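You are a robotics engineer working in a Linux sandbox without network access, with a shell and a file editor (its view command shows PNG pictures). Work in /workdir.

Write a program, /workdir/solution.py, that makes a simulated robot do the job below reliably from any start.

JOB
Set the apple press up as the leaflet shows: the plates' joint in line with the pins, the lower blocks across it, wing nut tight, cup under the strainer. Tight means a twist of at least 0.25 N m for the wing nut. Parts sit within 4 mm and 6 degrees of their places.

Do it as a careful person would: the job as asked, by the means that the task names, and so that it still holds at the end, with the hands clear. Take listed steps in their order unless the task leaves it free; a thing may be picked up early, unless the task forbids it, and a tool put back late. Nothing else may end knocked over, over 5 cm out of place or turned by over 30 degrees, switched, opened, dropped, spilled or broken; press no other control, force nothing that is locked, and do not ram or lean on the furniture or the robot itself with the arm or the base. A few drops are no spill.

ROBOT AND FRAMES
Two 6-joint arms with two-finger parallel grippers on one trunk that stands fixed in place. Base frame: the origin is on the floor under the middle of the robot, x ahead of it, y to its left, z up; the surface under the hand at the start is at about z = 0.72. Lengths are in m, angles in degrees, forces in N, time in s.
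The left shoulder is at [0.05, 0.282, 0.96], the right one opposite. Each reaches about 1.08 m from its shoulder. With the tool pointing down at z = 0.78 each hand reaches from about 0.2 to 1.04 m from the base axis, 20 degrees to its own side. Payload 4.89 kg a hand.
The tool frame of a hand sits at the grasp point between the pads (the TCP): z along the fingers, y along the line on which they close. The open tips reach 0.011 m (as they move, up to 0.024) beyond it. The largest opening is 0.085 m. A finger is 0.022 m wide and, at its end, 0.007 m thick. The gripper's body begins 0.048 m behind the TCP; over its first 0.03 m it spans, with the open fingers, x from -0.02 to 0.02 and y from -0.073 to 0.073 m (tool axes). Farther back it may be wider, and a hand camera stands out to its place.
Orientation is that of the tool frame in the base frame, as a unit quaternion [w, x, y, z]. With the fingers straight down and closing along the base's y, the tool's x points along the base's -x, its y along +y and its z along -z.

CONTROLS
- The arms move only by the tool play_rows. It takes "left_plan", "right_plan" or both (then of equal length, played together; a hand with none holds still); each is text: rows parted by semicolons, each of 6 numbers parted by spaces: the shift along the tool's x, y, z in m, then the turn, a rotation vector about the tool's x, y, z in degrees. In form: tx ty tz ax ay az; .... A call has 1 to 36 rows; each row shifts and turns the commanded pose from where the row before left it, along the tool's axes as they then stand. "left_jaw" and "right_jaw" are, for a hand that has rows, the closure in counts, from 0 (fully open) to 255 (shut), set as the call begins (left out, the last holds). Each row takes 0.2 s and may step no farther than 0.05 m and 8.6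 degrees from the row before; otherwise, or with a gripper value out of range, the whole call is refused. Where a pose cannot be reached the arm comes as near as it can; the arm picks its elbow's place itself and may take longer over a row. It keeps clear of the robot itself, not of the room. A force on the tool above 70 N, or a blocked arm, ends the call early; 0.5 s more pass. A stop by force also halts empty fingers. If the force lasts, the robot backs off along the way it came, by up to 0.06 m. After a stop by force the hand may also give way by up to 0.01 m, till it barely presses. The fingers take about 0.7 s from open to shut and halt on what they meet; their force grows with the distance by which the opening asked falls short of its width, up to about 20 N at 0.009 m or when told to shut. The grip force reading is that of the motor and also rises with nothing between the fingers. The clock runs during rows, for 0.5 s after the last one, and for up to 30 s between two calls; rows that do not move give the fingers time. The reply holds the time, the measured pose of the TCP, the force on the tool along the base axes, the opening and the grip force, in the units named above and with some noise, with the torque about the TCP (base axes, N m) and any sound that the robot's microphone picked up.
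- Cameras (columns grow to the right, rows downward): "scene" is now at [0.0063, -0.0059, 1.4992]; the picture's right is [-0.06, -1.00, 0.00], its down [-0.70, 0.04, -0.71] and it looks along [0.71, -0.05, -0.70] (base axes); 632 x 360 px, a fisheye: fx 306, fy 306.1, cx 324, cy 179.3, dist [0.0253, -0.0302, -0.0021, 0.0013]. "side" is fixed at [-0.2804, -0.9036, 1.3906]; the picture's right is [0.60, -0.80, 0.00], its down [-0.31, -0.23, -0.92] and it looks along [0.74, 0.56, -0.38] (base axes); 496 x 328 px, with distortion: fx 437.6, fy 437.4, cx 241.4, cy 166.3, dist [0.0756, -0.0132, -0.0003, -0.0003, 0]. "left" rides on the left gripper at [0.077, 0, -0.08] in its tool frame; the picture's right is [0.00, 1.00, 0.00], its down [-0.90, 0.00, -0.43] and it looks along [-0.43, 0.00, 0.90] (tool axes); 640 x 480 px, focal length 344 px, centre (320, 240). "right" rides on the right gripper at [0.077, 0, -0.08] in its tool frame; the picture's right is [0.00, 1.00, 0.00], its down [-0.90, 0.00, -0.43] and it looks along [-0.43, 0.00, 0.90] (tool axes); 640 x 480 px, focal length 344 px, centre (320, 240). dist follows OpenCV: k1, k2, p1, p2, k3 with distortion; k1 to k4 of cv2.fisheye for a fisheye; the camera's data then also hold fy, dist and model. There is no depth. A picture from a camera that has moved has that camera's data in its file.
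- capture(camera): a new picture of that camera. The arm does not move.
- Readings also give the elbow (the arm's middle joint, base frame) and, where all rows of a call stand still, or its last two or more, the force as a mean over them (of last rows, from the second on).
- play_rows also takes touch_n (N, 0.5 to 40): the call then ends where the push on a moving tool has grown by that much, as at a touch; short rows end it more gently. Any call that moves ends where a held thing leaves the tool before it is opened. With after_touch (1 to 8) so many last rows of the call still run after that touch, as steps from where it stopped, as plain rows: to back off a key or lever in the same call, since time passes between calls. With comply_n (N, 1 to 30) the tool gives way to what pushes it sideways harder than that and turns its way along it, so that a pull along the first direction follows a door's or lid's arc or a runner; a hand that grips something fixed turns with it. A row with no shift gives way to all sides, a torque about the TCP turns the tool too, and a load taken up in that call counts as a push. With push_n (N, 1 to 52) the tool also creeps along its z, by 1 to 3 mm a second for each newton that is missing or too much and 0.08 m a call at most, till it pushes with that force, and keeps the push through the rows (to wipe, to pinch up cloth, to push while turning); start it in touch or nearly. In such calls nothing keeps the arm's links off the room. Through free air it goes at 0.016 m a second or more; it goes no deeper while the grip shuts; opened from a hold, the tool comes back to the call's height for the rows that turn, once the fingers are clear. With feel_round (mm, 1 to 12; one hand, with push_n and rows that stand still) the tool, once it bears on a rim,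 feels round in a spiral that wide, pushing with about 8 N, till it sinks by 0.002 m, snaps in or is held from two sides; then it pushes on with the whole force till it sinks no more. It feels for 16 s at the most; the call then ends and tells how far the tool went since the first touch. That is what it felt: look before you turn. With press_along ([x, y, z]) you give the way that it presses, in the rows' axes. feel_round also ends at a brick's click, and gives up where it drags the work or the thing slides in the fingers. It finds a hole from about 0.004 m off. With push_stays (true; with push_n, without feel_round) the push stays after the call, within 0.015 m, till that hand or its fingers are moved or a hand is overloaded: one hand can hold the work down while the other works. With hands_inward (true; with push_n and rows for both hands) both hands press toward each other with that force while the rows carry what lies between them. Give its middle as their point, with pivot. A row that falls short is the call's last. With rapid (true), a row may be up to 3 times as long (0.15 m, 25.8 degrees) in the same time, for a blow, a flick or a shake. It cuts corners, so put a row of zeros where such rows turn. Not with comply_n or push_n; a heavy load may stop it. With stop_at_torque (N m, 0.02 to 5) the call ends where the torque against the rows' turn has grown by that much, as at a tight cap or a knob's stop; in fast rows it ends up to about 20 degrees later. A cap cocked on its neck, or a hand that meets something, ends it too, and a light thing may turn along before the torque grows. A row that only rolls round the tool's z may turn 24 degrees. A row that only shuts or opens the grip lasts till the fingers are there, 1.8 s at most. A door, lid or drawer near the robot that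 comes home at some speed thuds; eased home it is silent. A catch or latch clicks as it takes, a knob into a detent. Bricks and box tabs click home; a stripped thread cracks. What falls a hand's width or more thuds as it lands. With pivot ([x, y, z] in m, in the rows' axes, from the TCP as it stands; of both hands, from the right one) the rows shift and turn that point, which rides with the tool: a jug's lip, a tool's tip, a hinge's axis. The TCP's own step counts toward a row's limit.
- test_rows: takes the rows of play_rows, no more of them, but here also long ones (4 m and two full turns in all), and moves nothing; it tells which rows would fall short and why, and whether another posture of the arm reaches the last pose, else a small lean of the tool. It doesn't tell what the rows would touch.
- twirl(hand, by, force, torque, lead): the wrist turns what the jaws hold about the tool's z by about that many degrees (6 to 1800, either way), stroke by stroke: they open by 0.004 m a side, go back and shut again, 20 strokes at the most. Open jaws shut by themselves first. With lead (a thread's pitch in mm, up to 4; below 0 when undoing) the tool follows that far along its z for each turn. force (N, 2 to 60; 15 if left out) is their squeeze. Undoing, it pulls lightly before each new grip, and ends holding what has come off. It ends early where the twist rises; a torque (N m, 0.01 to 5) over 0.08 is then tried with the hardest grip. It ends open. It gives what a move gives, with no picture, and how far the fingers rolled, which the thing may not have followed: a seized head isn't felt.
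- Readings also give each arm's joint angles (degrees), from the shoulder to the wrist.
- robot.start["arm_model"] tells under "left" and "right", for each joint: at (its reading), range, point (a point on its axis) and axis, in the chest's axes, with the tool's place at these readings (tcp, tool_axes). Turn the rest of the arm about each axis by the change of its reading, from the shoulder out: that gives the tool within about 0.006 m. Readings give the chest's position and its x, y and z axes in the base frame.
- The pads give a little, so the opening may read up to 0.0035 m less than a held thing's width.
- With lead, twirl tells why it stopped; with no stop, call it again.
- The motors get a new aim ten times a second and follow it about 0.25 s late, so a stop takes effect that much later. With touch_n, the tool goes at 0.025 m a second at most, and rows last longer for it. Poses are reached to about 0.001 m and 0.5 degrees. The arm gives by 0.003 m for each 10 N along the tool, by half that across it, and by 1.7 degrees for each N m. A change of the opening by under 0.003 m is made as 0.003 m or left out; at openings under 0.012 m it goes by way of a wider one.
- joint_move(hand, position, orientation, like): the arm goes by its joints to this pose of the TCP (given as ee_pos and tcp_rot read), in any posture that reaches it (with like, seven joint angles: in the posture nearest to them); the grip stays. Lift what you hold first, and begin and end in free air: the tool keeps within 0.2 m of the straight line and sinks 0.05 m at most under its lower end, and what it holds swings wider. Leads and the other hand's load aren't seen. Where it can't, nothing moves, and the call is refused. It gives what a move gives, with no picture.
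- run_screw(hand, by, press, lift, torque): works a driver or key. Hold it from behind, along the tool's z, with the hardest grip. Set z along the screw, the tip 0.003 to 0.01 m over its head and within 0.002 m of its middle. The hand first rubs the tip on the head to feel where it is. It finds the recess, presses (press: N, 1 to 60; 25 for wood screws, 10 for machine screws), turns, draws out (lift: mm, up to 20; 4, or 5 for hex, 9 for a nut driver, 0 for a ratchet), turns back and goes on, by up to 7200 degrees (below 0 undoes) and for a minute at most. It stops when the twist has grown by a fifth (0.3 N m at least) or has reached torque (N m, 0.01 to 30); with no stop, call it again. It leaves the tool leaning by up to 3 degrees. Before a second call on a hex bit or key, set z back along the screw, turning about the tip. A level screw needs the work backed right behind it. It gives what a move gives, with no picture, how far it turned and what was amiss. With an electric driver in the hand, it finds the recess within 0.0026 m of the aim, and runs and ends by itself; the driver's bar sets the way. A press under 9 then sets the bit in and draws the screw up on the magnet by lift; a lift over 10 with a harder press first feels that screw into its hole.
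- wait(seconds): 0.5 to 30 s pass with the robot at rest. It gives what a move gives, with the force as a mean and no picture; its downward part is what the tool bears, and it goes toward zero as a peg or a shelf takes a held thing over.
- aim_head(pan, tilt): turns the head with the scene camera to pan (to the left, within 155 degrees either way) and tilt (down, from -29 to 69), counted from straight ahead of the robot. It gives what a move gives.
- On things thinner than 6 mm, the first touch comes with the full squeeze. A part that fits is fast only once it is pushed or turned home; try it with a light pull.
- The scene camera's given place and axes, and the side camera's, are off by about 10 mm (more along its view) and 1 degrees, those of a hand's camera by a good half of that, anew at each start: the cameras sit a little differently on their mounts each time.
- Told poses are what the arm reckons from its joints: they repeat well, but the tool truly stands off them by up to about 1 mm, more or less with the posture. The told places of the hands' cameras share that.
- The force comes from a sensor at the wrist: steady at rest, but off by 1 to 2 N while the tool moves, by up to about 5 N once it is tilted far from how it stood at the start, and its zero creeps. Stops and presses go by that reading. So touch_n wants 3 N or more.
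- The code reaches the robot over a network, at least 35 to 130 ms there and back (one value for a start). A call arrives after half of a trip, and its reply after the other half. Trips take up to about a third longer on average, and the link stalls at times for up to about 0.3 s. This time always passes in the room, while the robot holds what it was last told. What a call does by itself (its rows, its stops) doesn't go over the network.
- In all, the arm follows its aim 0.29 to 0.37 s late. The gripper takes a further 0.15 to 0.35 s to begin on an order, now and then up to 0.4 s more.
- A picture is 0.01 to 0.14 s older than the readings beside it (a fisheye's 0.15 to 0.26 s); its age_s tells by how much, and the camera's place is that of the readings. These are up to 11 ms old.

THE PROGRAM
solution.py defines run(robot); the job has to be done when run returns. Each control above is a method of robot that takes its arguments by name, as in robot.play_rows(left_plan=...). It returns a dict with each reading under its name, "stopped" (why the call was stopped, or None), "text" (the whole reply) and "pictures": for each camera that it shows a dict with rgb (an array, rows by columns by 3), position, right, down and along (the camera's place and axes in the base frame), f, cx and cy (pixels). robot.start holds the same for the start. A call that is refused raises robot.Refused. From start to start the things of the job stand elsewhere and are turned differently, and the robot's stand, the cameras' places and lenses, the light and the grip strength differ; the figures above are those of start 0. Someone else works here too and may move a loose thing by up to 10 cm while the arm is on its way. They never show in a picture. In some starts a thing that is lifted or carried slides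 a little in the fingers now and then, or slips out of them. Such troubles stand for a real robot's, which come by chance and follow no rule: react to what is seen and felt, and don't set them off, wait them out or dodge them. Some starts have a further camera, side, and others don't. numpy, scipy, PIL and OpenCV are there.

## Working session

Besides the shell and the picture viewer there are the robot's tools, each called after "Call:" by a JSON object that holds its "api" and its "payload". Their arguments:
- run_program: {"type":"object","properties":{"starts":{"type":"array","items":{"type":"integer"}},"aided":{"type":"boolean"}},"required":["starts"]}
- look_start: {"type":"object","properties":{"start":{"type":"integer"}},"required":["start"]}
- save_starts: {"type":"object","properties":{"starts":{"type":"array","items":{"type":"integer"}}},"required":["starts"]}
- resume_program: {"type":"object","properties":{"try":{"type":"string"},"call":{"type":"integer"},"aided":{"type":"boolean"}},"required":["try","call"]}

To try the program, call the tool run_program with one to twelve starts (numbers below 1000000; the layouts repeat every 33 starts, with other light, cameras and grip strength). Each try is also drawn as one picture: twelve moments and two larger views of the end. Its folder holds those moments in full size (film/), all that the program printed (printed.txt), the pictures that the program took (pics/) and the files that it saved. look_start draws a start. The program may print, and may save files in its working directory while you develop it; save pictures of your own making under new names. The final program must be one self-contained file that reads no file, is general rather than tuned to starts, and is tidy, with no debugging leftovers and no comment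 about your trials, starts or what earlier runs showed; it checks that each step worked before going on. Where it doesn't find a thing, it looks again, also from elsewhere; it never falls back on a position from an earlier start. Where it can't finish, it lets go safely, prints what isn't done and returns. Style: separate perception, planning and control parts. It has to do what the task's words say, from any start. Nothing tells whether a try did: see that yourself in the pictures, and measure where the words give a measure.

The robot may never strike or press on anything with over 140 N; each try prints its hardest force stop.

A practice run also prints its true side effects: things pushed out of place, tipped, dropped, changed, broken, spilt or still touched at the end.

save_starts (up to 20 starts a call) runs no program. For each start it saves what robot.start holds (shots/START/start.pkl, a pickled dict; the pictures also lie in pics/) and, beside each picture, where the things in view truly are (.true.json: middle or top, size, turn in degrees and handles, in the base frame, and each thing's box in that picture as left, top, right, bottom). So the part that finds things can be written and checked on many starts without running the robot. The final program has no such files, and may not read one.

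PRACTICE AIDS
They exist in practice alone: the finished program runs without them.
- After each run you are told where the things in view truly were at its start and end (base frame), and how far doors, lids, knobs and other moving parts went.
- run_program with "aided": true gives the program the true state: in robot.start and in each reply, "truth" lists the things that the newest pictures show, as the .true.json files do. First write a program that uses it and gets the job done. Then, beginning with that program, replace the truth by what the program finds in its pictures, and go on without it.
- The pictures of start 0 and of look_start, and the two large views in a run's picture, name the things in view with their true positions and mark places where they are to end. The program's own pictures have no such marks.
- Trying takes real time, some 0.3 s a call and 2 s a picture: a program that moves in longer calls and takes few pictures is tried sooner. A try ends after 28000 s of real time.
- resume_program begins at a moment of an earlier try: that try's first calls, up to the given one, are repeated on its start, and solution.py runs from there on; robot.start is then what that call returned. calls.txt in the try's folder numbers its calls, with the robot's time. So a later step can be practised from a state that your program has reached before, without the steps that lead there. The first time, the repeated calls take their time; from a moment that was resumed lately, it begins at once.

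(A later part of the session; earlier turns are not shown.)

```bash
cd /workdir; cat src/g_plans.py
```

```text
# =============================================================================
# Planning: seats, holds, carries and views
# =============================================================================

WIDTHS = {"pin": 0.015, "plate": 0.014, "block": 0.022, "disc": 0.038, "washer": 0.034, "nut": 0.032,
          "strainer": 0.043, "cup": 0.055}
GRIP_HEIGHTS = {  # how far down the fingers come beside a part; the usual height first
    "pin": (0.054, 0.0565), "plate": (0.016, 0.020), "block": (0.008, 0.012), "disc": (0.0078, 0.0105),
    "washer": (0.0018,), "nut": (0.005, 0.0125), "strainer": (0.0138,), "cup": (0.016, 0.025)}
WING_SPAN = 0.078  # the width of a nut that lies on its side
OPENING, RELEASE = 0.013, 0.007  # how much wider than a thing the jaws are to take it, and to let it go
HOVER, LIFT, RETREAT = 0.07, 0.04, 0.055
THREAD_START, NUT_HOME = 0.2425, 0.230  # the heights of the nut's foot as it takes the thread, and when it is tight
THREAD_STROKE = 70  # how far the holding hand starts it
CRANK_RADIUS, WING_LEAD = 0.033, 25  # where the fingers push a wing, and how far it then is ahead of them


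@dataclass(eq=False)
class Seat:
    """Where a part is to go. Each way is a list of offsets that lead to it, all in the press's frame."""
    name: str
    kind: str
    at: np.ndarray
    ways: list
    period: float = 0  # the turn after which the part sits just as well; 0 for any
    slack: float = 0  # the part is let go so far above the seat
    leeway: float = 0.006  # a part that touches less than so far above that point has gone in
    stroke: float = 0  # the part is then turned so far clockwise
    threaded: bool = False  # a hole or the screw keeps the part in line
    covered: bool = False  # the hand has to leave the way it came
    final: bool = True

    def miss(self, press, at):
        """How far a part at a pose is from the seat, as a share of what the job allows."""
        off = inverse(variant_like(press @ self.at, at, self.period)) @ at
        middle = middle_of(SHAPES[self.kind])
        shift = (carry(off, middle) - middle) * ((0.6, 0.6, 0.8) if self.threaded else 1)
        return max(length(shift) / 0.004, length(turn_of(off)) / 6)


def from_outside(angle, out, rise):
    return [[(*(out * heading(angle)), rise + 0.012), (0, 0, rise)]]


def from_sides(angle, aside, out, rise):
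    """Ways that ask for less reach than the one from outside."""
    return [[(*(out * heading(angle) + aside * heading(angle + side)), rise + 0.012), (*(out * heading(angle)), rise), (0, 0, rise)]
            for side in (90, -90)]


def on_screw(name, kind, z, **more):
    ways = [[(0, 0, SCREW_TOP + 0.018 - z), (0, 0, SCREW_TOP + 0.004 - z)]]
    return Seat(name, kind, upright(z=z), ways, leeway=max(THREAD_START - 0.004 - z, 0.0028), threaded=True, **more)


def stopover(part):
    """How a part is put down on the way. One that is upside down is let go so that it tips onto its side."""
    if part.kind in ("nut", "strainer") and lean_of(part.at) > 120:
        return Rest.tipped(part.kind, (90, 0, 0) if part.kind == "nut" else (0, 74, 0))
    lying = part.kind == "pin" or (part.kind == "cup" and lean_of(part.at) > 45)
    return OVERTURNED[part.kind][0] if lying else UPRIGHT[part.kind]


def on_table(kind, at, period):
    return Seat(f"the {kind} on a free spot", kind, at, [[(0, 0, HOVER), (0, 0, 0.016)]], period and 360,
                leeway=HOVER, final=False)


STEPS = [  # in the leaflet's order
    [Seat(f"the pin {side} the spout", "pin", upright(x, 0, 0.105), [[(0, 0, 0.076), (0, 0, 0.056)]],
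          slack=0.005, leeway=0.004, threaded=True)
     for side, x in (("by", LUG_OFFSET), ("opposite", -LUG_OFFSET))],
    [Seat(f"the {side} half plate", "plate", upright(0, 0, 0.145, yaw),
          from_outside(yaw + 90, 0.035, 0.03) + from_sides(yaw + 90, 0.1, 0.011, 0.031), 360)
     for side, yaw in (("rear", 0), ("front", 180))],
    [Seat(f"the {side} lower block", "block", upright(*(0.033 * heading(a)), 0.159, 90), from_outside(a, 0.025, 0.024), 180)
     for side, a in (("right", 0), ("left", 180))],
    [Seat(f"the {side} upper block", "block", upright(*(0.033 * heading(a)), 0.181, 0),
          from_outside(a, 0.025, 0.012) + from_sides(a, 0.08, 0, 0.008), 180)
     for side, a in (("rear", 90), ("front", 270))],
    [on_screw("the pressure disc", "disc", 0.203, slack=0.002)],
    [on_screw("the washer", "washer", 0.221)],
    [on_screw("the wing nut", "nut", THREAD_START, stroke=THREAD_STROKE)],
    [Seat("the strainer", "strainer", upright(RING_OFFSET, 0, 0.0685), from_outside(0, 0.025, 0.034))],
    [Seat("the cup", "cup", upright(RING_OFFSET, 0, 0.012),
          [[(*(0.085 * heading(a)), 0.028), (*(0.07 * heading(a)), 0.0035), (0, 0, 0.0035)] for a in (-75, -50, -25, 0, 25, 50)],
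          covered=True)],
]


@dataclass
class Hold:
    """How the tool stands in a part's frame while it holds the part."""
    tool: np.ndarray
    contact: np.ndarray
    cost: float
    width: float
    cramped: bool = False

    @property
    def gap(self):
        """The opening with which the hand comes down."""
        return min(self.width + (RELEASE if self.cramped else OPENING), WIDEST)


def hold_from_above(width, place, yaw, pitch, lead, cost=0.0, cramped=False):
    """A hold with the fingers down to a place; if they lean, their tips are so much ahead of it."""
    ahead = place[:2] + lead * np.clip(pitch / 25, -1, 1) * heading(yaw)
    tip = (*ahead, place[2] + 0.011 * abs(np.sin(np.radians(pitch))))
    cost += (pitch / (32 if pitch > 0 or cramped else 22)) ** 2
    return Hold(tip_pose(tip, yaw, pitch, width), np.add(place, (0, 0, 0.005)), cost, width, cramped)


def righting_holds(part):
    """The holds for a part that lies so that none of its usual ones is open; else None."""
    kind = part.kind
    if kind in ("nut", "strainer", "cup") and lean_of(part.at) > 120:
        height = corners_of(SHAPES[kind])[:, 2].max()
        width, across, low = (WING_SPAN, 90, 0.004) if kind == "nut" else (WIDTHS[kind], 0, max(height - 0.032, 0.0015))
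        holds = [hold_from_above(width, (0, 0, low), across + yaw, pitch, 0.002, cramped=True)
                 for yaw in (0, 180) for pitch in range(-44, 65, 4)]
        flip = pose((0, 0, height), (180, 0, 0))
        return [replace(hold, tool=flip @ hold.tool, contact=carry(flip, hold.contact)) for hold in holds]
    if kind == "nut" and lean_of(part.at) > 60:
        return [hold_from_above(WING_SPAN, (0, 0, 0.004), bearing(part.at[2, :2]), pitch, 0.006, cramped=True)
                for pitch in range(-60, 61, 5)]
    return None


@cache
def holds_of(kind, cramped=False):
    """The ways to hold a kind of part, but for those that follow from its symmetry.

    The set for cramped places is finer, leans farther, and comes down with a narrower opening.
    """
    width = WIDTHS[kind]

    def hold(x, y, lowest, yaw, pitch, lead=0.007, cost=0.0):
        return hold_from_above(width, (x, y, lowest), yaw, pitch, lead, cost, cramped)

    def lying(x, z, pitch, cost):
        return Hold(tip_pose((x, 0, z), 0, pitch, width), np.array([0, 0, 0.058]), cost, width, cramped)

    pitches = range(-60, 61, 6) if cramped else (-25, -12, 0, 10, 20, 30, 40, 48)
    heights = GRIP_HEIGHTS[kind] if cramped or kind in ("pin", "cup") else GRIP_HEIGHTS[kind][:1]
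    yaws = (0, 5, 10) if cramped else (0,)
    if kind == "pin":
        holds = [hold(0, 0, z, yaw, pitch, cost=120 * (z - heights[0])) for z in heights for yaw in yaws for pitch in pitches]
        holds += [lying(x, z, pitch, (pitch / 32) ** 2)
                  for x, z, pitch in ((-0.002, 0.052, 42), (-0.001, 0.0525, 52), (0.0005, 0.054, 62))]
        more = [lying(x - 0.011 * abs(np.sin(np.radians(lean))), 0.058 + along + 0.006 * np.clip(lean / 30, -1, 1),
                      85 + lean, (lean / 32) ** 2 + 50 * abs(along) - 200 * (x - 0.0048))
                for x in (0.0048, 0.002) for lean in range(-56, 57, 8) for along in (-0.006, 0, 0.006) if cramped]
        return holds + more + [replace(hold, tool=hold.tool @ upright(yaw=180)) for hold in more]
    if kind == "plate":
        return [hold(0, KNOB_OFFSET, z, yaw + step, pitch, 0.005)
                for z in heights for yaw in yaws for step in range(0, 360, 15) for pitch in (*pitches, 55)]
    if kind == "block":
        return [hold(x, 0, z, 0, pitch, 0, 0.6 * (x / 0.03) ** 2) for z in heights for x in np.arange(-0.033, 0.034, 0.0055)
                for pitch in (*pitches, 55) if abs(x - 0.008 * np.tan(np.radians(pitch))) < 0.0345]
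    if kind == "cup":
        pitches = (*pitches, *range(68, 125, 8)) if cramped else (*pitches[2:], 56)
        return [hold(0, 0, z, yaw, pitch, 0.009, -0.5 * (pitch / 32) ** 2)
                for z in heights for yaw in yaws for pitch in pitches]
    if kind == "nut" and cramped:
        yaws = (-15, 0, 15)
    return [hold(0, 0, z, yaw, pitch) for z in heights for yaw in yaws for pitch in pitches]


def tools_of(holds):
    return np.array([hold.tool for hold in holds])


def variants(at, period):
    """The poses that are as good as one, for a thing that is the same after a turn about its own axis."""
    return np.array([at @ upright(yaw=yaw) for yaw in np.arange(0, 360, period or 15)])


def variant_like(at, other, period):
    """The variant of a pose that is most like another pose."""
    yaw = yaw_of(inverse(at) @ other)
    return at @ upright(yaw=yaw - wrapped(yaw, period) if period else yaw)


def stations(seat, press, goal, way):
    """The poses that a part takes along a way to its goal, in the base frame."""
    return [shifted(goal, *(press[:3, :3] @ offset)) for offset in [*way, (0, 0, seat.slack)]]


@dataclass
class Carry:
    """How an arm takes a part to a seat. source and goal are poses of the part."""
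    arm: object
    part: Part
    hold: Hold
    source: np.ndarray
    seat: Seat
    goal: np.ndarray
    way: list
    cost: float
    gripped: np.ndarray = None  # the pose of the part in the tool's frame, as the fingers shut on it
    held: np.ndarray = None  # that pose as it is reckoned now

    def route(self, press):
        """The poses of the tool along the way."""
        return [at @ inverse(self.held) for at in stations(self.seat, press, self.goal, self.way)]

    def way_out(self, press, tool):
        """The poses by which the empty hand leaves the seat."""
        return self.route(press)[-2::-1] if self.seat.covered else [tool @ pose((0, 0, -RETREAT))]


@dataclass
class Crank:
    """How an arm's shut fingers go round the screw behind a wing of the nut. Turns count clockwise from the start."""
    arm: object
    nut: np.ndarray  # the pose of the nut at the start
    home: float  # the height at which it is due to tighten
    yaw: float
    pitch: float

    @property
    def centre(self):
        return self.nut[:2, 3]

    @property
    def start(self):
        """The bearing from the screw at which the fingers come down: midway between the wings, on the near side."""
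        return self.yaw + 180 + wrapped(yaw_of(self.nut) + 90 - self.yaw, 180)

    @property
    def travel(self):
        return 360 * (self.nut[2, 3] - self.home) / THREAD_PITCH

    def nut_at(self, turned):
        spun = turned - 90 + WING_LEAD
        return shifted(self.nut @ upright(yaw=-spun), z=-min(spun, self.travel) / 360 * THREAD_PITCH)

    def tool(self, turned, rise=0.0):
        place = self.centre + CRANK_RADIUS * heading(self.start - turned)
        return tip_pose((*place, self.nut_at(turned)[2, 3] + 0.0192 + rise), self.yaw, self.pitch, 0)

    def turn(self, tool):
        """How far a tool has gone round, but for whole turns."""
        return self.start - bearing(carry(tool, (0, 0, tip_reach(0)))[:2] - self.centre)


class Planner:
    """Chooses among arms, holds and ways by what the scene leaves free."""

    def __init__(self, scene, arms):
        self.scene, self.arms = scene, arms
        self.homes = {arm: home_pose(arm.kinematics, scene.press) for arm in arms}

    def partner_body(self, arm):
        """The room that the other arm takes up. While one arm moves, the other is at home, unless it holds a part."""
        other = arm.partner
        return resting_body(other.kinematics, other.aim if other.holding else self.homes[other])

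    def obstacles(self, arm, but=None):
        return Obstacles(self.scene.press, [*self.scene.bodies(but), TRUNK], [self.partner_body(arm)])

    def headroom(self, but=None):
        """How high over the table a hand travels, since the loose things may have been moved."""
        tops = [carry(part.at, corners_of(SHAPES[part.kind]))[:, 2].max() - self.scene.floor
                for part in self.scene.loose() if part is not but]
        return min(max([0.035, *tops]), 0.07) + 0.012

    def travel(self, arm, start, end, gap, part=None, held=None):
        """A path for a hand that is empty or holds a part; None if there is none."""
        obstacles = self.obstacles(arm, part)
        for cramped in (False, True):
            more = gripper_cloud(arm.gap, cramped) if part is None else load_cloud(SHAPES[part.kind], held)
            path = plan_travel(arm.kinematics, obstacles, start, end, np.vstack([gripper_cloud(gap, cramped), more]),
                               0.075 if part is None else self.headroom(part), stay_low=part is not None)
            if path is not None:
                return path
        return None

    @staticmethod
    def costs(arm, tools, cloud=None, obstacles=None):
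        """The cost of each of many sequences of tool poses: strain and lack of room. Without obstacles, strain alone."""
        flat = tools.reshape(-1, 4, 4)
        strain, roll, balls = arm.kinematics.solve(flat)
        costs = strain.reshape(tools.shape[:-2]).max(-1)
        costs[np.ptp(roll.reshape(tools.shape[:-2]), axis=-1) > 150] = np.inf
        if obstacles is not None:
            count, reached = tools.shape[-3], np.flatnonzero(np.isfinite(costs))
            for some in np.array_split(reached, len(reached) // 60 + 1) if len(reached) else []:
                rows = (some[:, None] * count + np.arange(count)).ravel()
                clouds = np.concatenate([spread_out(flat[rows], cloud), balls[rows]], axis=1)
                room = obstacles.clearance(clouds).reshape(-1, count).min(1)
                costs.flat[some] += np.where(room > 0, 1.5 * (1 - room / obstacles.FAR) ** 2, np.inf)
        return costs

    def pick_costs(self, arm, sources, holds, obstacles):
        """Costs by source and hold."""
        grasps = sources[:, None] @ tools_of(holds)
        tools = np.array([pose((0, 0, z)) for z in (0, 0.025, HOVER)]) @ grasps[:, :, None]
        steep = np.where(grasps[..., 2, 2] < -0.45, 0, np.inf)
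        cloud = gripper_cloud(holds[0].gap, holds[0].cramped)
        return self.costs(arm, tools, cloud, obstacles) + steep + [hold.cost for hold in holds]

    def still_free(self, plan):
        """Whether the hand can still come down on the part of a carry."""
< truncated lines 306-334 >
...lf.costs(arm, paths, cloud, obstacles) + extra)
        costs = np.array(costs)
        return [(costs[best, k], *options[best]) for k, best in enumerate(costs.argmin(0))]

    def place_costs(self, arm, part, seats, holds):
        """For each of some holds on a part, the least cost at any of some seats."""
        obstacles = self.obstacles(arm, part)
        return np.min([[cost for cost, _, _ in self.place_options(arm, seat, holds, obstacles)] for seat in seats], 0)

    def direct(self, parts, seats, holds):
        """The carries that take one of some parts of a kind straight to one of some seats, the best first."""
        tools, found = tools_of(holds), []
        for arm in self.arms:
            obstacles = self.obstacles(arm, parts[0] if len(parts) == 1 else None)
            places = [self.place_options(arm, seat, holds, obstacles) for seat in seats]
            for part in parts:
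                sources = variants(part.at, PERIODS.get(part.kind, 0))
                picks = self.pick_costs(arm, sources, holds, self.obstacles(arm, part))
                picks += 0.1 * np.linalg.norm((sources[:, None] @ tools)[..., :3, :3] - arm.aim[:3, :3], axis=(2, 3))
                for seat, options in zip(seats, places):
                    for k, (cost, goal, way) in enumerate(options):
                        cost += picks[:, k].min() + 0.3 * apart(arm.aim, part.at)
                        if np.isfinite(cost):
                            found.append(Carry(arm, part, holds[k], sources[picks[:, k].argmin()], seat, goal, way, cost))
        return sorted(found, key=lambda option: option.cost)

    def passable(self, option):
        """Whether there is a path to the part, and with it to the start of its way."""
        arm, part, hold = option.arm, option.part, option.hold
        grasp = option.source @ hold.tool
        entry = stations(option.seat, self.scene.press, option.goal, option.way)[0] @ hold.tool
        return (self.travel(arm, shifted(grasp, z=LIFT), entry, hold.width, part, inverse(hold.tool)) is not None
                and self.travel(arm, arm.aim, shifted(grasp, z=HOVER), hold.gap) is not None)

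    def free_spots(self, near, but=None):
        """Places on the table with room all round, in the press's frame; those that suit some points best first."""
        press = self.scene.press
        spots = lattice(np.arange(-0.44, 0.5, 0.03), np.arange(-0.27, 0.2, 0.03), [0.008])
        points = carry(press, spots)
        room = np.min([distance_to(body, points) for body in self.scene.bodies(but)], axis=0)
        room = np.minimum(room, np.linalg.norm(spots[:, :2], axis=1) - 0.12)
        costs = sum(np.abs(np.linalg.norm(points[:, :2] - base[:2], axis=1) - 0.66) for base in near)
        costs = costs + 0.3 * np.linalg.norm(spots[:, :2], axis=1) + 3 * np.maximum(0.11 - room, 0)
        chosen = []
        for k in np.argsort(costs):
            if room[k] > 0.075 and all(length(spots[k] - other) > 0.07 for other in chosen):
                chosen.append(spots[k])
        return [upright(x, y) for x, y, _ in chosen[:5]]

    def staged(self, part, seats, holds):
        """The carries that take a part to a free spot from which it can go on to a seat, the best first."""
        kind, press, found = part.kind, self.scene.press, []
        rest, period = stopover(part).at, stopover(part).period
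        righting = righting_holds(Part(kind, rest))
        usual = righting or holds_of(kind)
        sources = variants(part.at, PERIODS.get(kind, 0))
        picks = {arm: self.pick_costs(arm, sources, holds, self.obstacles(arm, part)) for arm in self.arms}
        places = {arm: np.zeros(1) if righting else self.place_costs(arm, part, seats, usual) for arm in self.arms}
        for first, second in itertools.product(self.arms, repeat=2):
            if np.isinf(picks[first].min()) or np.isinf(places[second].min()):
                continue
            for spot in self.free_spots([first.kinematics.base, second.kinematics.base], part):
                goals = variants(press @ spot, 0) @ rest
                there = self.pick_costs(first, goals, holds, None) + picks[first].min(0) - [hold.cost for hold in holds]
                onward = (self.pick_costs(second, goals, usual, None) + places[second]).min(1)
                onward = np.tile(onward.reshape(-1, period // 15 or 1).min(0), 360 // (period or 15))
                total = there + onward[:, None] + 0.5 * length(spot[:2, 3])
                for turned, k in zip(*np.unravel_index(np.argsort(total, axis=None)[:6], total.shape)):
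                    seat = on_table(kind, inverse(press) @ goals[turned], period)
                    cost, goal, way = self.place_options(first, seat, [holds[k]], self.obstacles(first, part))[0]
                    source = sources[picks[first][:, k].argmin()]
                    if np.isfinite(total[turned, k] + cost):
                        found.append(Carry(first, part, holds[k], source, seat, goal, way, total[turned, k] + cost + 2.0))
        return sorted(found, key=lambda option: option.cost)

    def landings(self, arm, kind):
        """Seats on free spots of the table, for a part that has to be put down."""
        return [on_table(kind, spot @ upright(yaw=yaw) @ rest.at, rest.period)
                for spot in self.free_spots([arm.kinematics.base])[:3]
                for rest in (UPRIGHT[kind], *OVERTURNED.get(kind, [])[:kind == "pin"])
                for yaw in range(0, 360 if rest.period else 1, 30)]

    def to_table(self, part, seats, holds):
        return next(filter(self.passable, self.staged(part, seats, holds)[:25]), None)

    def best_carry(self, parts, seats, holds):
        best = next(filter(self.passable, self.direct(parts, seats, holds)[:25]), None)
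        if best is None or (best.cost > 4.0 and parts[0].kind != "pin"):
            options = [option for part in parts for option in self.staged(part, seats, holds)
                       if best is None or option.cost < best.cost]
            return next(filter(self.passable, sorted(options, key=lambda option: option.cost)[:25]), best)
        return best

    def next_carry(self, parts, seats):
        """The best way to bring one of some parts to one of some seats, or nearer to it; None if there is none."""
        if holds := righting_holds(parts[0]):
            return self.to_table(parts[0], seats, holds)
        best = self.best_carry(parts, seats, holds_of(parts[0].kind))
        for part in parts:
            if best is None and (holds := self.cramped_holds(part)):
                best = self.best_carry([part], seats, holds)
        return best

    def strokes(self, arm, part, way):
        """The ways in which shut fingers can drag a part by a level vector: their costs, and where they set down."""
        spots = carry(part.at, middle_of(SHAPES[part.kind])) + np.outer((0, 0.013, 0.033), unit(way))
        spots[:, 2] = top_of([part.body], spots)[0]
        out = bearing(spots[0] - arm.kinematics.base)
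        tools = [tip_pose(spot + (*(0.01 * np.cos(np.radians(pitch)) * heading(out + yaw) * np.sign(pitch)),
                                  0.003 + 0.011 * np.sin(np.radians(abs(pitch)))), out + yaw, pitch, 0)
                 for spot in spots[np.isfinite(spots[:, 2])]
                 for yaw, pitch in lattice(range(-180, 180, 15), (-50, -35, 0, 20, 35, 50))]
        offsets = [(0, 0, HOVER), (0, 0, 0.03), (0, 0, 0), way / 2, way, way + (0, 0, 0.03), way + (0, 0, HOVER)]
        paths = np.array([[shifted(tool, *offset) for offset in offsets] for tool in tools]).reshape(-1, len(offsets), 4, 4)
        tips = lattice((-0.011, 0.011), np.linspace(-0.007, 0.007, 7), [tip_reach(0)], [0.002])
        cloud = np.vstack([gripper_cloud(0), tips])
        costs = self.costs(arm, paths, cloud, self.obstacles(arm, part)) if tools else []
        return [(cost + 3 * (1 + tool[2, 2]), tool) for cost, tool in zip(costs, tools) if np.isfinite(cost)]

    def drag(self, part):
        """How to drag a part to where a hand can take it: an arm, where it sets down, and a level vector; or None."""
        holds = righting_holds(part) or holds_of(part.kind, cramped=part.kind == "pin")
        cloud = load_cloud(SHAPES[part.kind], np.eye(4))
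        obstacles, found = {arm: self.obstacles(arm, part) for arm in self.arms}, []
        for distance, angle in lattice((0.04, 0.08), range(0, 360, 20)):
            way = np.array([*(distance * heading(angle)), 0])
            places = np.array([shifted(part.at, *(share * way + (0, 0, 0.003))) for share in np.linspace(0.2, 1.2, 6)])
            free = obstacles[self.arms[0]].clearance(spread_out(places, cloud)).min() > 0
            if free and self.scene.inland(places[-1]) > 0.1:
                sources = variants(shifted(part.at, *way), PERIODS.get(part.kind, 0))
                pick = min(self.pick_costs(arm, sources, holds, obstacles[arm]).min() for arm in self.arms)
                found += [(cost + pick, arm, tool, way) for arm in self.arms if np.isfinite(pick)
                          for cost, tool in self.strokes(arm, part, way)]
        found.sort(key=lambda option: option[0])
        return next(((arm, tool, way) for _, arm, tool, way in found[:30]
                     if self.travel(arm, arm.aim, shifted(tool, z=HOVER), 0) is not None), None)

    def reroute(self, plan, seats):
        """Suits a carry to how its part now lies in the hand. It stays as it is while that works, else it gets the
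        best way to one of some seats. Returns whether there is any."""
        same = replace(plan.seat, at=inverse(self.scene.press) @ plan.goal, ways=[plan.way], period=360)
        holds, obstacles = [replace(plan.hold, tool=inverse(plan.held))], self.obstacles(plan.arm)
        if plan.seat in seats and np.isfinite(self.place_options(plan.arm, same, holds, obstacles)[0][0]):
            return True
        options = [(*self.place_options(plan.arm, seat, holds, obstacles)[0], seat) for seat in seats]
        cost, *best = min(options, key=lambda option: option[0], default=(np.inf,))
        if np.isfinite(cost):
            plan.goal, plan.way, plan.seat = best
        return bool(np.isfinite(cost))

    def side_view(self, arm, body, across, hiding, keenness=1):
        """A path to where a hand's camera shows a body well, and much along a direction; None if there is none."""
        middle, points = carry(body[1], middle_of(body[0])), carry(body[1], outline_of(body[0]))
        options = lattice(range(0, 360, 15), (0, 15, 30, 45), (0.19, 0.25, 0.32, 0.4))
        cameras = np.array([pose(middle, (tool_pose(middle, yaw, pitch) @ CAMERA_IN_TOOL)[:3, :3]) @ pose((0, 0, -away))
                            for yaw, pitch, away in options])
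        tools = cameras @ inverse(CAMERA_IN_TOOL)
        costs = self.costs(arm, tools[:, None], gripper_cloud(WIDEST) + (0, 0, 0, 0.015), self.obstacles(arm))
        gains = np.abs(cameras[:, :3, 2] @ across) ** keenness * 0.4 / (0.2 + options[:, 2]) - 0.1 * costs
        for k in np.flatnonzero(gains > 0):
            rays = points - cameras[k, :3, 3]
            gains[k] *= np.mean(cast(cameras[k, :3, 3], unit(rays), hiding)[0] > np.linalg.norm(rays, axis=1) - 0.004) + 0.1
        paths = (self.travel(arm, arm.aim, tools[k], WIDEST) for k in np.argsort(-gains)[:12] if gains[k] > 0.1)
        return next(filter(None, paths), None)

    def crank(self, arm, nut):
        """The best way for an arm to crank the nut; None if it has none."""
        centre, out = self.scene.press[:2, 3], bearing(self.scene.press[:2, 3] - arm.kinematics.base[:2])
        options = lattice(out + np.array([-30, 0, 30]), (0, 10, 18, 26))
        tips = [(*(centre + CRANK_RADIUS * heading(a)), self.scene.floor + z)
                for a in range(0, 360, 60) for z in (NUT_HOME + 0.018, THREAD_START + 0.042)]
        tools = np.array([[tip_pose(tip, yaw, pitch, 0) for tip in tips] for yaw, pitch in options])
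        costs = self.costs(arm, tools, gripper_cloud(0), self.obstacles(arm, nut)) + (options[:, 1] / 25) ** 2
        best = Crank(arm, nut.at, self.scene.floor + NUT_HOME, *options[costs.argmin()])
        return best if np.isfinite(costs.min()) else None


class Lookout:
    """Chooses the poses from which an arm's camera looks over the table."""

    def __init__(self, arm, planner):
        base, press = arm.kinematics.base, planner.scene.press
        places = carry(press, lattice(np.arange(-0.5, 0.6, 0.07), np.arange(-0.42, 0.3, 0.07), (0.32, 0.39)))
        places = places[np.abs(np.linalg.norm(places[:, :2] - base[:2], axis=1) - 0.66) < 0.3]
        tools = np.array([tool_pose(place, bearing(place - base) + yaw, pitch)
                          for place in places for yaw in (-90, -45, 0, 45, 90) for pitch in (-20, 0, 18)])
        costs = Planner.costs(arm, tools[:, None])
        tools = tools[costs < 1.5]
        clouds = np.concatenate([spread_out(tools, gripper_cloud(WIDEST)[::7]), arm.kinematics.solve(tools)[2]], axis=1)
        self.tools = tools[Obstacles(press, [TRUNK, planner.partner_body(arm)]).clearance(clouds) >= Obstacles.FAR]
        self.cameras = self.tools @ CAMERA_IN_TOOL
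        self.used = []

    def quality(self, cameras, points, hiding=None):
        """How well each camera shows each point, from 0 to 1."""
        offsets = points - cameras[:, None, :3, 3]
        x, y, z = np.einsum("nji,npj->inp", cameras[:, :3, :3], offsets)
        framed = (np.abs(x) < 0.82 * z) & (np.abs(y) < 0.6 * z) & ((y < 0.12 * z) | (np.abs(x) < 0.24 * z))
        reach = np.linalg.norm(offsets, axis=2)
        quality = framed * np.clip((-offsets[..., 2] / reach - 0.5) / 0.28, 0, 1) * np.clip((0.85 - reach) / 0.3, 0, 1)
        for row, camera, rays, ends in zip(quality, cameras, offsets, reach) if hiding else []:
            row *= cast(camera[:3, 3], unit(rays), hiding)[0] > ends
        return quality

    def best(self, points, wanted, hiding):
        """The gain, the tool pose and the qualities of the view that adds most to what is wanted of some points."""
        novelty = np.ones(len(self.tools))
        for tool in self.used:
            difference = (np.linalg.norm((self.cameras - tool @ CAMERA_IN_TOOL)[:, :3, 3], axis=1) / 0.22
                          + np.linalg.norm((self.tools - tool)[:, :3, :3], axis=(1, 2)) / 5)
            novelty = np.minimum(novelty, np.clip(difference, 0, 1))
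        some = np.flatnonzero(wanted > 0.05)
        some = some[::len(some) // 150 + 1]

        def gains(indices, hiding):
            quality = self.quality(self.cameras[indices], points[some], hiding)
            return np.minimum(quality, wanted[some]).sum(1) * novelty[indices] / max(len(some), 1)

        indices = np.argsort(-gains(np.arange(len(self.tools)), None))[:400:2]
        exact = gains(indices, hiding)
        best = indices[exact.argmax()]
        return exact.max(), self.tools[best], self.quality(self.cameras[best:best + 1], points, hiding)[0]
```

```bash
cd /workdir; cat src/f_reach.py; cat tmp/ed.py build.py
```

```text
# =============================================================================
# Planning: reach and clearance
# =============================================================================

POINTING_DOWN = np.diag([-1.0, 1.0, -1.0])
ROOM_LOW, ROOM_HIGH = np.array([-0.76, -2.0]), np.array([2.0, 0.53])  # where the arms may be, in the press's frame
TRUNK = [box("unknown", (-0.15, 0.17), (-0.52, 0.52), (0, 0.99), 0)], np.eye(4)


def tool_pose(place, yaw=0.0, pitch=0.0):
    """A tool pointing down with its camera behind it as seen along yaw, tipped forward by pitch."""
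    return pose(place, turn((0, 0, yaw)) @ turn((0, -pitch, 0)) @ POINTING_DOWN)


def tip_pose(tip, yaw, pitch, gap):
    """The tool pose that brings the middle between the finger tips to a point."""
    return tool_pose(tip, yaw, pitch) @ pose((0, 0, -tip_reach(gap)))


def yaw_and_tilt(tool):
    """A tool's turn about the vertical, and the rotation vector of what remains."""
    rotation = tool[:3, :3] @ POINTING_DOWN
    _, _, z, w = Rotation.from_matrix(rotation).as_quat()
    yaw = wrapped(2 * np.degrees(np.arctan2(z, w)))
    return yaw, turn_of(turn((0, 0, -yaw)) @ rotation)


def gripper_cloud(gap, cramped=False):
    """Points on the gripper in the tool's frame; the fourth column is the room that each needs, less if cramped."""
    side, tip, knuckle = gap / 2, tip_reach(gap), 0.0634 + gap / 8

    def bar(half_width, a, b, count, room):
        stations = np.linspace(a, b, count)
        return [(x, s * y, z, room) for x in np.linspace(-half_width, half_width, 3) for y, z in stations for s in (1, -1)]

    pads = lattice(np.linspace(-0.011, 0.011, 5), (side, side + 0.007, -side, -side - 0.007),
                   tip - np.array([0, 0.008, 0.02, 0.0375]), [0.001])
    cloud = np.vstack([
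        pads,
        bar(0.009, (side + 0.0135, tip - 0.0065), (side + 0.0135, tip - 0.042), 4, 0.0015),
        bar(0.0135, (side + 0.02, tip - 0.042), (side + 0.032, tip - 0.048), 2, 0.003),
        bar(0.017, (side + 0.036, tip - 0.056), (knuckle, -0.075), 4, 0.005),
        bar(0.017, (knuckle - 0.002, -0.09), (0.045, -0.1), 3, 0.005),
        bar(0.0195, (side + 0.002, tip - 0.046), (0.004, -0.05), 4, 0.003),
        [(*(r * heading(a)), z, 0.008) for r, z in ((0.0375, -0.095), (0.0375, -0.12), (0.04, -0.15), (0.042, -0.18))
         for a in range(0, 360, 30)],
        lattice((-0.057, -0.04), (-0.017, 0, 0.017), (-0.125, -0.105, -0.085), [0.006]),
        lattice((0.05, 0.066, 0.082, 0.099), (-0.02, 0, 0.02), (-0.119, -0.1, -0.08), [0.006])])
    if cramped:
        cloud[:, 3] = np.minimum(cloud[:, 3], 0.002)
    return cloud


def load_cloud(shape, held):
    """Points on a held thing, in the tool's frame."""
    points = carry(held, outline_of(shape))
    return np.c_[points, np.full(len(points), 0.001)]


def spread_out(tools, cloud):
    """A cloud at each of several tool poses."""
    points = np.einsum("nij,mj->nmi", tools[:, :3, :3], cloud[:, :3]) + tools[:, None, :3, 3]
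    return np.concatenate([points, np.broadcast_to(cloud[:, 3:], (len(tools), len(cloud), 1))], axis=2)


class Kinematics:
    """One arm in its elbow-up posture."""

    UPPER, FORE = 0.425, 0.392

    def __init__(self, model, chest):
        points, axes, tcp = np.array(model["point"]), np.array(model["axis"]), np.array(model["tcp"])
        self.base = np.array(chest) + points[0]
        self.sense = float(np.sign(axes[0, 2]))
        self.offset = float((points[5] - points[0]) @ axes[1])
        self.wrist = float((points[5] - tcp) @ axes[5]) * self.sense
        self.hand = float((tcp - points[5]) @ np.array(model["tool_axes"])[:, 2])

    def swing(self, tools):
        wrist = tools[:, :2, 3] - self.hand * tools[:, :2, 2] - self.base[:2]
        return bearing(wrist) - np.degrees(np.arcsin(np.clip(self.offset / np.linalg.norm(wrist, axis=1), -1, 1)))

    def solve(self, tools):
        """For tool poses: the strain of each (infinite if out of reach), the wrist's roll, and balls along the arm."""
        wrist = tools[:, :3, 3] - self.hand * tools[:, :3, 2] - self.base
        swing, flat = self.swing(tools), np.zeros(len(tools))
        ahead, left = np.c_[heading(swing), flat], np.c_[heading(swing + 90), flat]
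        link = unit(np.cross(tools[:, :3, 2], left))
        knuckle = wrist - self.wrist * link
        out, rise = (knuckle * ahead).sum(1), knuckle[:, 2]
        cosine = np.clip((out ** 2 + rise ** 2 - self.UPPER ** 2 - self.FORE ** 2) / (2 * self.UPPER * self.FORE), -1, 1)
        bend = np.degrees(np.arccos(cosine))
        lift = np.arctan2(out, rise) - np.arctan2(self.FORE * np.sqrt(1 - cosine ** 2), self.UPPER + self.FORE * cosine)
        roll = np.degrees(np.arctan2((tools[:, :3, 1] * link).sum(1), -(tools[:, :3, 0] * link).sum(1)))
        sideways = np.abs((tools[:, :3, 2] * left).sum(1))
        reached = (bend > 14) & (bend < 146) & (np.abs(roll) < 168) & (sideways < 0.85) & (out > 0.08) & (lift > -1.0)
        strain = (np.maximum(36 - bend, 0) / 14) ** 2 + (np.maximum(bend - 130, 0) / 12) ** 2 + 0.6 * (roll / 130) ** 2
        elbow = self.UPPER * (np.sin(lift)[:, None] * ahead + np.outer(np.cos(lift), (0, 0, 1)))
        forearm_end = knuckle - 0.95 * self.offset * left
        chain = [elbow + share * (forearm_end - elbow) for share in np.linspace(0, 1, 10)]
        chain += [(forearm_end + knuckle) / 2, knuckle, (knuckle + wrist) / 2, wrist, wrist + 0.04 * tools[:, :3, 2]]
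        chain += [share * elbow + self.offset * left for share in (0.6, 0.8, 1.0)]
        balls = np.stack(chain, 1) + self.base
        return np.where(reached, strain, np.inf), roll, np.concatenate([balls, np.full((*balls.shape[:2], 1), 0.066)], 2)


def home_pose(kinematics, press):
    """Where an arm waits: drawn in, high, and turned aside from the press as far as the walls allow."""
    angles = bearing(press[:2, 3]) - kinematics.sense * np.array([40, 30, 20, 10, 0])
    homes = np.array([tool_pose((*(kinematics.base[:2] + 0.35 * heading(angle)), TABLE_HEIGHT + 0.39),
                                angle - 22 * kinematics.sense) for angle in angles])
    clear = Obstacles(press, []).clearance(kinematics.solve(homes)[2] + (0, 0, 0, 0.04)) > 0
    return homes[clear.argmax() if clear.any() else -1]


def resting_body(kinematics, tool):
    """The room that a waiting arm takes up."""
    balls = kinematics.solve(tool[None])[2][0, :, :3]
    return [Round("unknown", 0.11, z - 0.11, z + 0.11, at=(x, y), spacing=0)
            for x, y, z in [*balls[:-3:3], *balls[-3:], carry(tool, (0, 0, -0.08))]], np.eye(4)


class Obstacles:
    """The table, the walls and some bodies. A hand may pass under the hanging ones."""

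    FAR = 0.012

    def __init__(self, press, standing, hanging=()):
        self.press, self.floor, self.standing, self.bodies = press, press[2, 3], standing, [*standing, *hanging]
        self.boxes = [carry(at, corners_of(shape)) for shape, at in self.bodies]
        self.boxes = [(corners.min(0), corners.max(0)) for corners in self.boxes]

    def clearance(self, clouds):
        """The least room left around each of several clouds, up to FAR."""
        points, room = clouds[..., :3].reshape(-1, 3), clouds[..., 3].ravel()
        level = carry(inverse(self.press), points)
        walls = np.minimum(level[:, :2] - ROOM_LOW, ROOM_HIGH - level[:, :2]).min(1)
        gaps = np.minimum(walls, level[:, 2] + np.where(room <= 0.001, 0.0002, 0)) - room
        gaps[(room <= 0.0015) & (gaps > 0)] = self.FAR
        for body, (low, high) in zip(self.bodies, self.boxes):
            near = np.flatnonzero(np.maximum(low - points, points - high).max(1) < room + self.FAR)
            if len(near):
                gaps[near] = np.minimum(gaps[near], distance_to(body, points[near]) - room[near])
        return np.minimum(gaps.reshape(len(clouds), -1).min(1), self.FAR)

    @cached_property
    def relief(self):
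        """A map of the heights that a travelling hand has to stay over."""
        area = Area(self.press, (-0.9, -0.6), (0.9, 0.7), 0.005)
        points = area.points()
        heights = np.full(len(points), self.floor)
        for body, (low, high) in zip(self.standing, self.boxes):
            near = np.flatnonzero(np.maximum(low - points, points - high)[:, :2].max(1) < 0.005)
            if len(near):
                heights[near] = np.fmax(heights[near], top_of([body], points[near])[0])
        heights = heights.reshape(area.size[::-1]).astype(np.float32)
        return area, [cv2.dilate(heights, cv2.getStructuringElement(cv2.MORPH_ELLIPSE, (n, n))) for n in (9, 27)]

    def shortfall(self, clouds, least):
        """How far each cloud has to rise to pass over everything, and over the least height."""
        area, (fine, coarse) = self.relief
        cells = np.round(carry(inverse(area.frame), clouds[..., :3])[..., :2] / area.cell).astype(int)
        columns, rows = np.clip(cells, 0, np.array(area.size) - 1).transpose(2, 0, 1)
        room = clouds[..., 3]
        ground = np.where(room > 0.03, coarse[rows, columns], fine[rows, columns])
        return (np.maximum(ground + 0.012, self.floor + least) + room - clouds[..., 2]).max(1)


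def sweep_between(kinematics, start, end, bow):
    """Poses from start to end on an arc round the shoulder, bowed inward, with the wrist within its range."""
    ends = np.array([start, end])
    offsets = ends[:, :2, 3] - kinematics.base[:2]
    swings, (yaws, tilts) = kinematics.swing(ends), zip(*map(yaw_and_tilt, ends))
    values = np.c_[np.linalg.norm(offsets, axis=1), bearing(offsets), ends[:, 2, 3],
                   swings + wrapped(np.array(yaws) - swings), np.array(tilts)]
    change = np.abs(values[1] - values[0])
    count = int(max((length(end[:3, 3] - start[:3, 3]) + 2 * bow) / 0.02, length(change[3:]) / 6)) + 2
    poses = []
    for share in np.linspace(0, 1, count):
        out, angle, z, yaw, *tilt = values[0] + share * (values[1] - values[0])
        place = kinematics.base[:2] + (out - bow * np.sin(np.pi * share) ** 0.7) * heading(angle)
        poses.append(pose((*place, z), turn((0, 0, yaw)) @ turn(tilt) @ POINTING_DOWN))
    return np.array(poses)


def plan_travel(kinematics, obstacles, start, end, cloud, least, stay_low=False):
    """Poses from start to end over the obstacles and at least so high over the table, or None."""
    best, least_cost = None, np.inf
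    overstretched = np.isinf(kinematics.solve(start[None])[0][0])
    for bow in (0, 0.06, 0.14, 0.24):
        tools = sweep_between(kinematics, start, end, bow)
        steps = np.linalg.norm(np.diff(tools[:, :2, 3], axis=0), axis=1)
        run = np.r_[0, np.cumsum(steps)]
        if stay_low:
            tools[1:-1, 2, 3] = min(start[2, 3], end[2, 3])
        for _ in range(3):
            clouds = np.concatenate([spread_out(tools, cloud), kinematics.solve(tools)[2]], axis=1)
            needed = tools[:, 2, 3] + np.maximum(obstacles.shortfall(clouds, least), 0)
            needed = (needed - 2.0 * np.abs(run[:, None] - run)).max(1)
            tools[:, 2, 3] = np.minimum(np.maximum.accumulate(needed), np.maximum.accumulate(needed[::-1])[::-1])
        strain, roll, balls = kinematics.solve(tools)
        cost = run[-1] + 2 * tools[:, 2, 3].max() + 0.02 * strain[min(3 * overstretched, len(run) - 1):].max()
        if cost < least_cost and np.abs(np.diff(roll)).max() < 40:
            if obstacles.clearance(np.concatenate([spread_out(tools, cloud), balls], axis=1)).min() > 0:
                best, least_cost = tools, cost
                if tools[:, 2, 3].max() <= max(tools[0, 2, 3], tools[-1, 2, 3]):
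                    break
    return None if best is None else [best[0], best[0], *best[1:-1:1 if stay_low else 2], best[-1], best[-1], end]


import os
def _p(f): return f if os.path.exists(f) else "/workdir/src/"+f
def edit(f,*pairs):
    f=_p(f)
    s=open(f).read()
    for a,b in pairs:
        assert s.count(a)==1,(f,a,s.count(a))
        s=s.replace(a,b)
    open(f,'w').write(s)
def between(f,a,b,new):
    f=_p(f)
    s=open(f).read(); i=s.index(a); j=s.index(b,i) if b else len(s)
    open(f,'w').write(s[:i]+new+s[j:])
"""python build.py [final] : concatenates src into solution.py, with the recorder unless final"""
import glob,sys
src='\n\n'.join(open(f).read().rstrip('\n')+'\n' for f in sorted(glob.glob('/workdir/src/*.py')))
if 'final' not in sys.argv: src+='\n\n'+open('/workdir/recorder.py').read()+''.join(f'\n_{a}' for a in sys.argv[1:])+'\n'
open('/workdir/solution.py','w').write(src)
compile(src,'solution.py','exec'); print(len(src.splitlines()),'lines')
```

```bash
cd /workdir; grep -H "Trying\|Adjusting\|Dragging" runs/03[124]*/debug.txt | grep -v start77 | sed 's/runs.//; s/.debug.txt//' ; sed -n 303,336p src/g_plans.py
```

```text
031_start47:[185] Trying again: the part has slipped out of the fingers.
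031_start49:[311] Trying again: the disc was not in the fingers.
031_start49:[421] Trying again: the part has slipped out of the fingers.
031_start49:[469] Trying again: the part has slipped out of the fingers.
031_start51:[227] Trying again: the part has slipped out of the fingers.
031_start51:[242] Trying again: the block has been moved.
031_start51:[245] Trying again: the block has been moved.
031_start52:[159] Trying again: the plate was not in the fingers.
031_start53:[329] Trying again: the part has slipped out of the fingers.
031_start53:[344] Dragging nut [-22.  78.  24.] [-11.  88. 122.]
031_start53:[369] Dragging nut [-83. -51.  26.] [ 88. -17.  11.]
031_start53:[375] Trying again: the nut has been moved.
031_start53:[404] Dragging nut [-61. -56.  27.] [ 82. -12.   9.]
031_start53:[412] Trying again: the nut has been moved.
031_start53:[439] Dragging nut [-64. -56.  23.] [ 81. -14.  12.]
031_start53:[439] Trying again: there is no way to take the nut.
031_start53:[469] Dragging nut [-103.  -59.   23.] [88.  5. 24.]
031_start53:[473] Trying again: the nut has been moved.
031_start53:[504] Dragging nut [-97. -55.  27.] [ 89. -15.  13.]
031_start53:[510] Trying again: the nut has been moved.
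031_start53:[537] Dragging nut [-98. -55.  26.] [ 89. -15.  13.]
031_start53:[543] Trying again: the nut has been moved.
031_start53:[574] Dragging nut [-108.  -60.   24.] [90.  1. 32.]
031_start53:[578] Trying again: the nut has been moved.
031_start53:[603] Dragging nut [-54. -56.  27.] [ 80. -14.  11.]
031_start53:[607] Trying again: the nut has been moved.
031_start53:[637] Dragging nut [-63. -56.  26.] [ 82. -12.   9.]
031_start53:[645] Trying again: the nut has been moved.
031_start53:[645] Dragging nut [-19. 106.  22.] [ 41. -89. -68.]
031_start53:[648] Trying again: the nut has been moved.
031_start53:[814] Dragging nut [-36.  78.  26.] [ -2. 113. 108.]
031_start53:[814] Trying again: there is no way to take the nut.
032_start53:[144] Trying again: the part has slipped out of the fingers.
032_start53:[302] Trying again: the part has slipped out of the fingers.
032_start59:[367] Trying again: the part has slipped out of the fingers.
032_start60:[299] Dragging disc [-37. 186.  -1.] [-0. -0.  1.]
032_start62:[157] Trying again: the plate was not in the fingers.
032_start63:[254] Trying again: the block was not in the fingers.
032_start63:[326] Trying again: the part has slipped out of the fingers.
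032_start66:[69] Trying again: the part has slipped out of the fingers.
032_start66:[383] Trying again: the part has slipped out of the fingers.
032_start66:[503] Trying again: the part has slipped out of the fingers.
032_start67:[152] Trying again: the plate was not in the fingers.
032_start67:[225] Trying again: the part has slipped out of the fingers.
034_start69:[257] Trying again: the block was not in the fingers.
034_start70:[62] Trying again: the part has slipped out of the fingers.
034_start70:[406] Trying again: the part has slipped out of the fingers.
034_start70:[418] Dragging nut [152. -85.  26.] [ 90. -39. -71.]
034_start72:[63] Trying again: the part has slipped out of the fingers.
034_start72:[312] Trying again: the disc was not in the fingers.
034_start72:[331] Trying again: the part has slipped out of the fingers.
034_start72:[387] Trying again: the part has slipped out of the fingers.
034_start73:[149] Trying again: the plate was not in the fingers.
034_start74:[188] Adjusting the rear half plate [-2.3 -2.6 -0.2] [ 0.1 -0.1 -0. ]
034_start74:[271] Trying again: the part has slipped out of the fingers.
034_start75:[59] Trying again: the part has slipped out of the fingers.
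034_start75:[146] Trying again: the part has slipped out of the fingers.
034_start75:[252] Trying again: the part has slipped out of the fingers.
034_start75:[328] Trying again: the part has slipped out of the fingers.
034_start75:[388] Trying again: the disc was not in the fingers.
034_start78:[198] Trying again: the block was not in the fingers.
034_start79:[127] Trying again: the plate was not in the fingers.
034_start79:[320] Trying again: the part has slipped out of the fingers.

    def still_free(self, plan):
        """Whether the hand can still come down on the part of a carry."""
        obstacles = self.obstacles(plan.arm, plan.part)
        tools = np.array([shifted(plan.source @ plan.hold.tool, z=z) for z in (0, 0.025, HOVER)])
        return np.isfinite(self.costs(plan.arm, tools[None], gripper_cloud(plan.hold.gap, True), obstacles)[0])

    def cramped_holds(self, part):
        """The best of the finer holds by which either arm can take a part."""
        holds, sources, chosen = holds_of(part.kind, cramped=True), variants(part.at, PERIODS.get(part.kind, 0)), set()
        for arm in self.arms:
            costs = self.pick_costs(arm, sources, holds, self.obstacles(arm, part)).min(0)
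            chosen.update(k for k in np.argsort(costs)[:30] if np.isfinite(costs[k]))
        return [holds[k] for k in sorted(chosen)]

    def place_options(self, arm, seat, holds, obstacles):
        """For each of some holds, the least cost at a seat; with its goal and way."""
        tools, cloud = tools_of(holds), gripper_cloud(min(holds[0].width + RELEASE, WIDEST))
        options = [(goal, way) for goal in variants(self.scene.press @ seat.at, seat.period) for way in seat.ways]
        costs = []
        for goal, way in options:
            route = stations(seat, self.scene.press, goal, way)
            route += [blend(*route[:2], 0.5), *(goal @ upright(yaw=-share * seat.stroke) for share in (0.5, 1) if seat.stroke)]
            paths = np.array(route) @ tools[:, None]
            if seat.covered:
                outward = unit(self.scene.press[:2, :2] @ way[0][:2])
                extra = np.where(unit(paths[:, 0, :2, 0]) @ outward < 0.97, np.inf, 0)
            else:
                last = goal @ upright(yaw=-seat.stroke) @ tools
                paths = np.concatenate([paths, (last @ pose((0, 0, -RETREAT)))[:, None]], axis=1)
                extra = 0.2 * (len(way) - 2)
            costs.append(self.costs(arm, paths, cloud, obstacles) + extra)
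        costs = np.array(costs)
        return [(costs[best, k], *options[best]) for k, best in enumerate(costs.argmin(0))]
```

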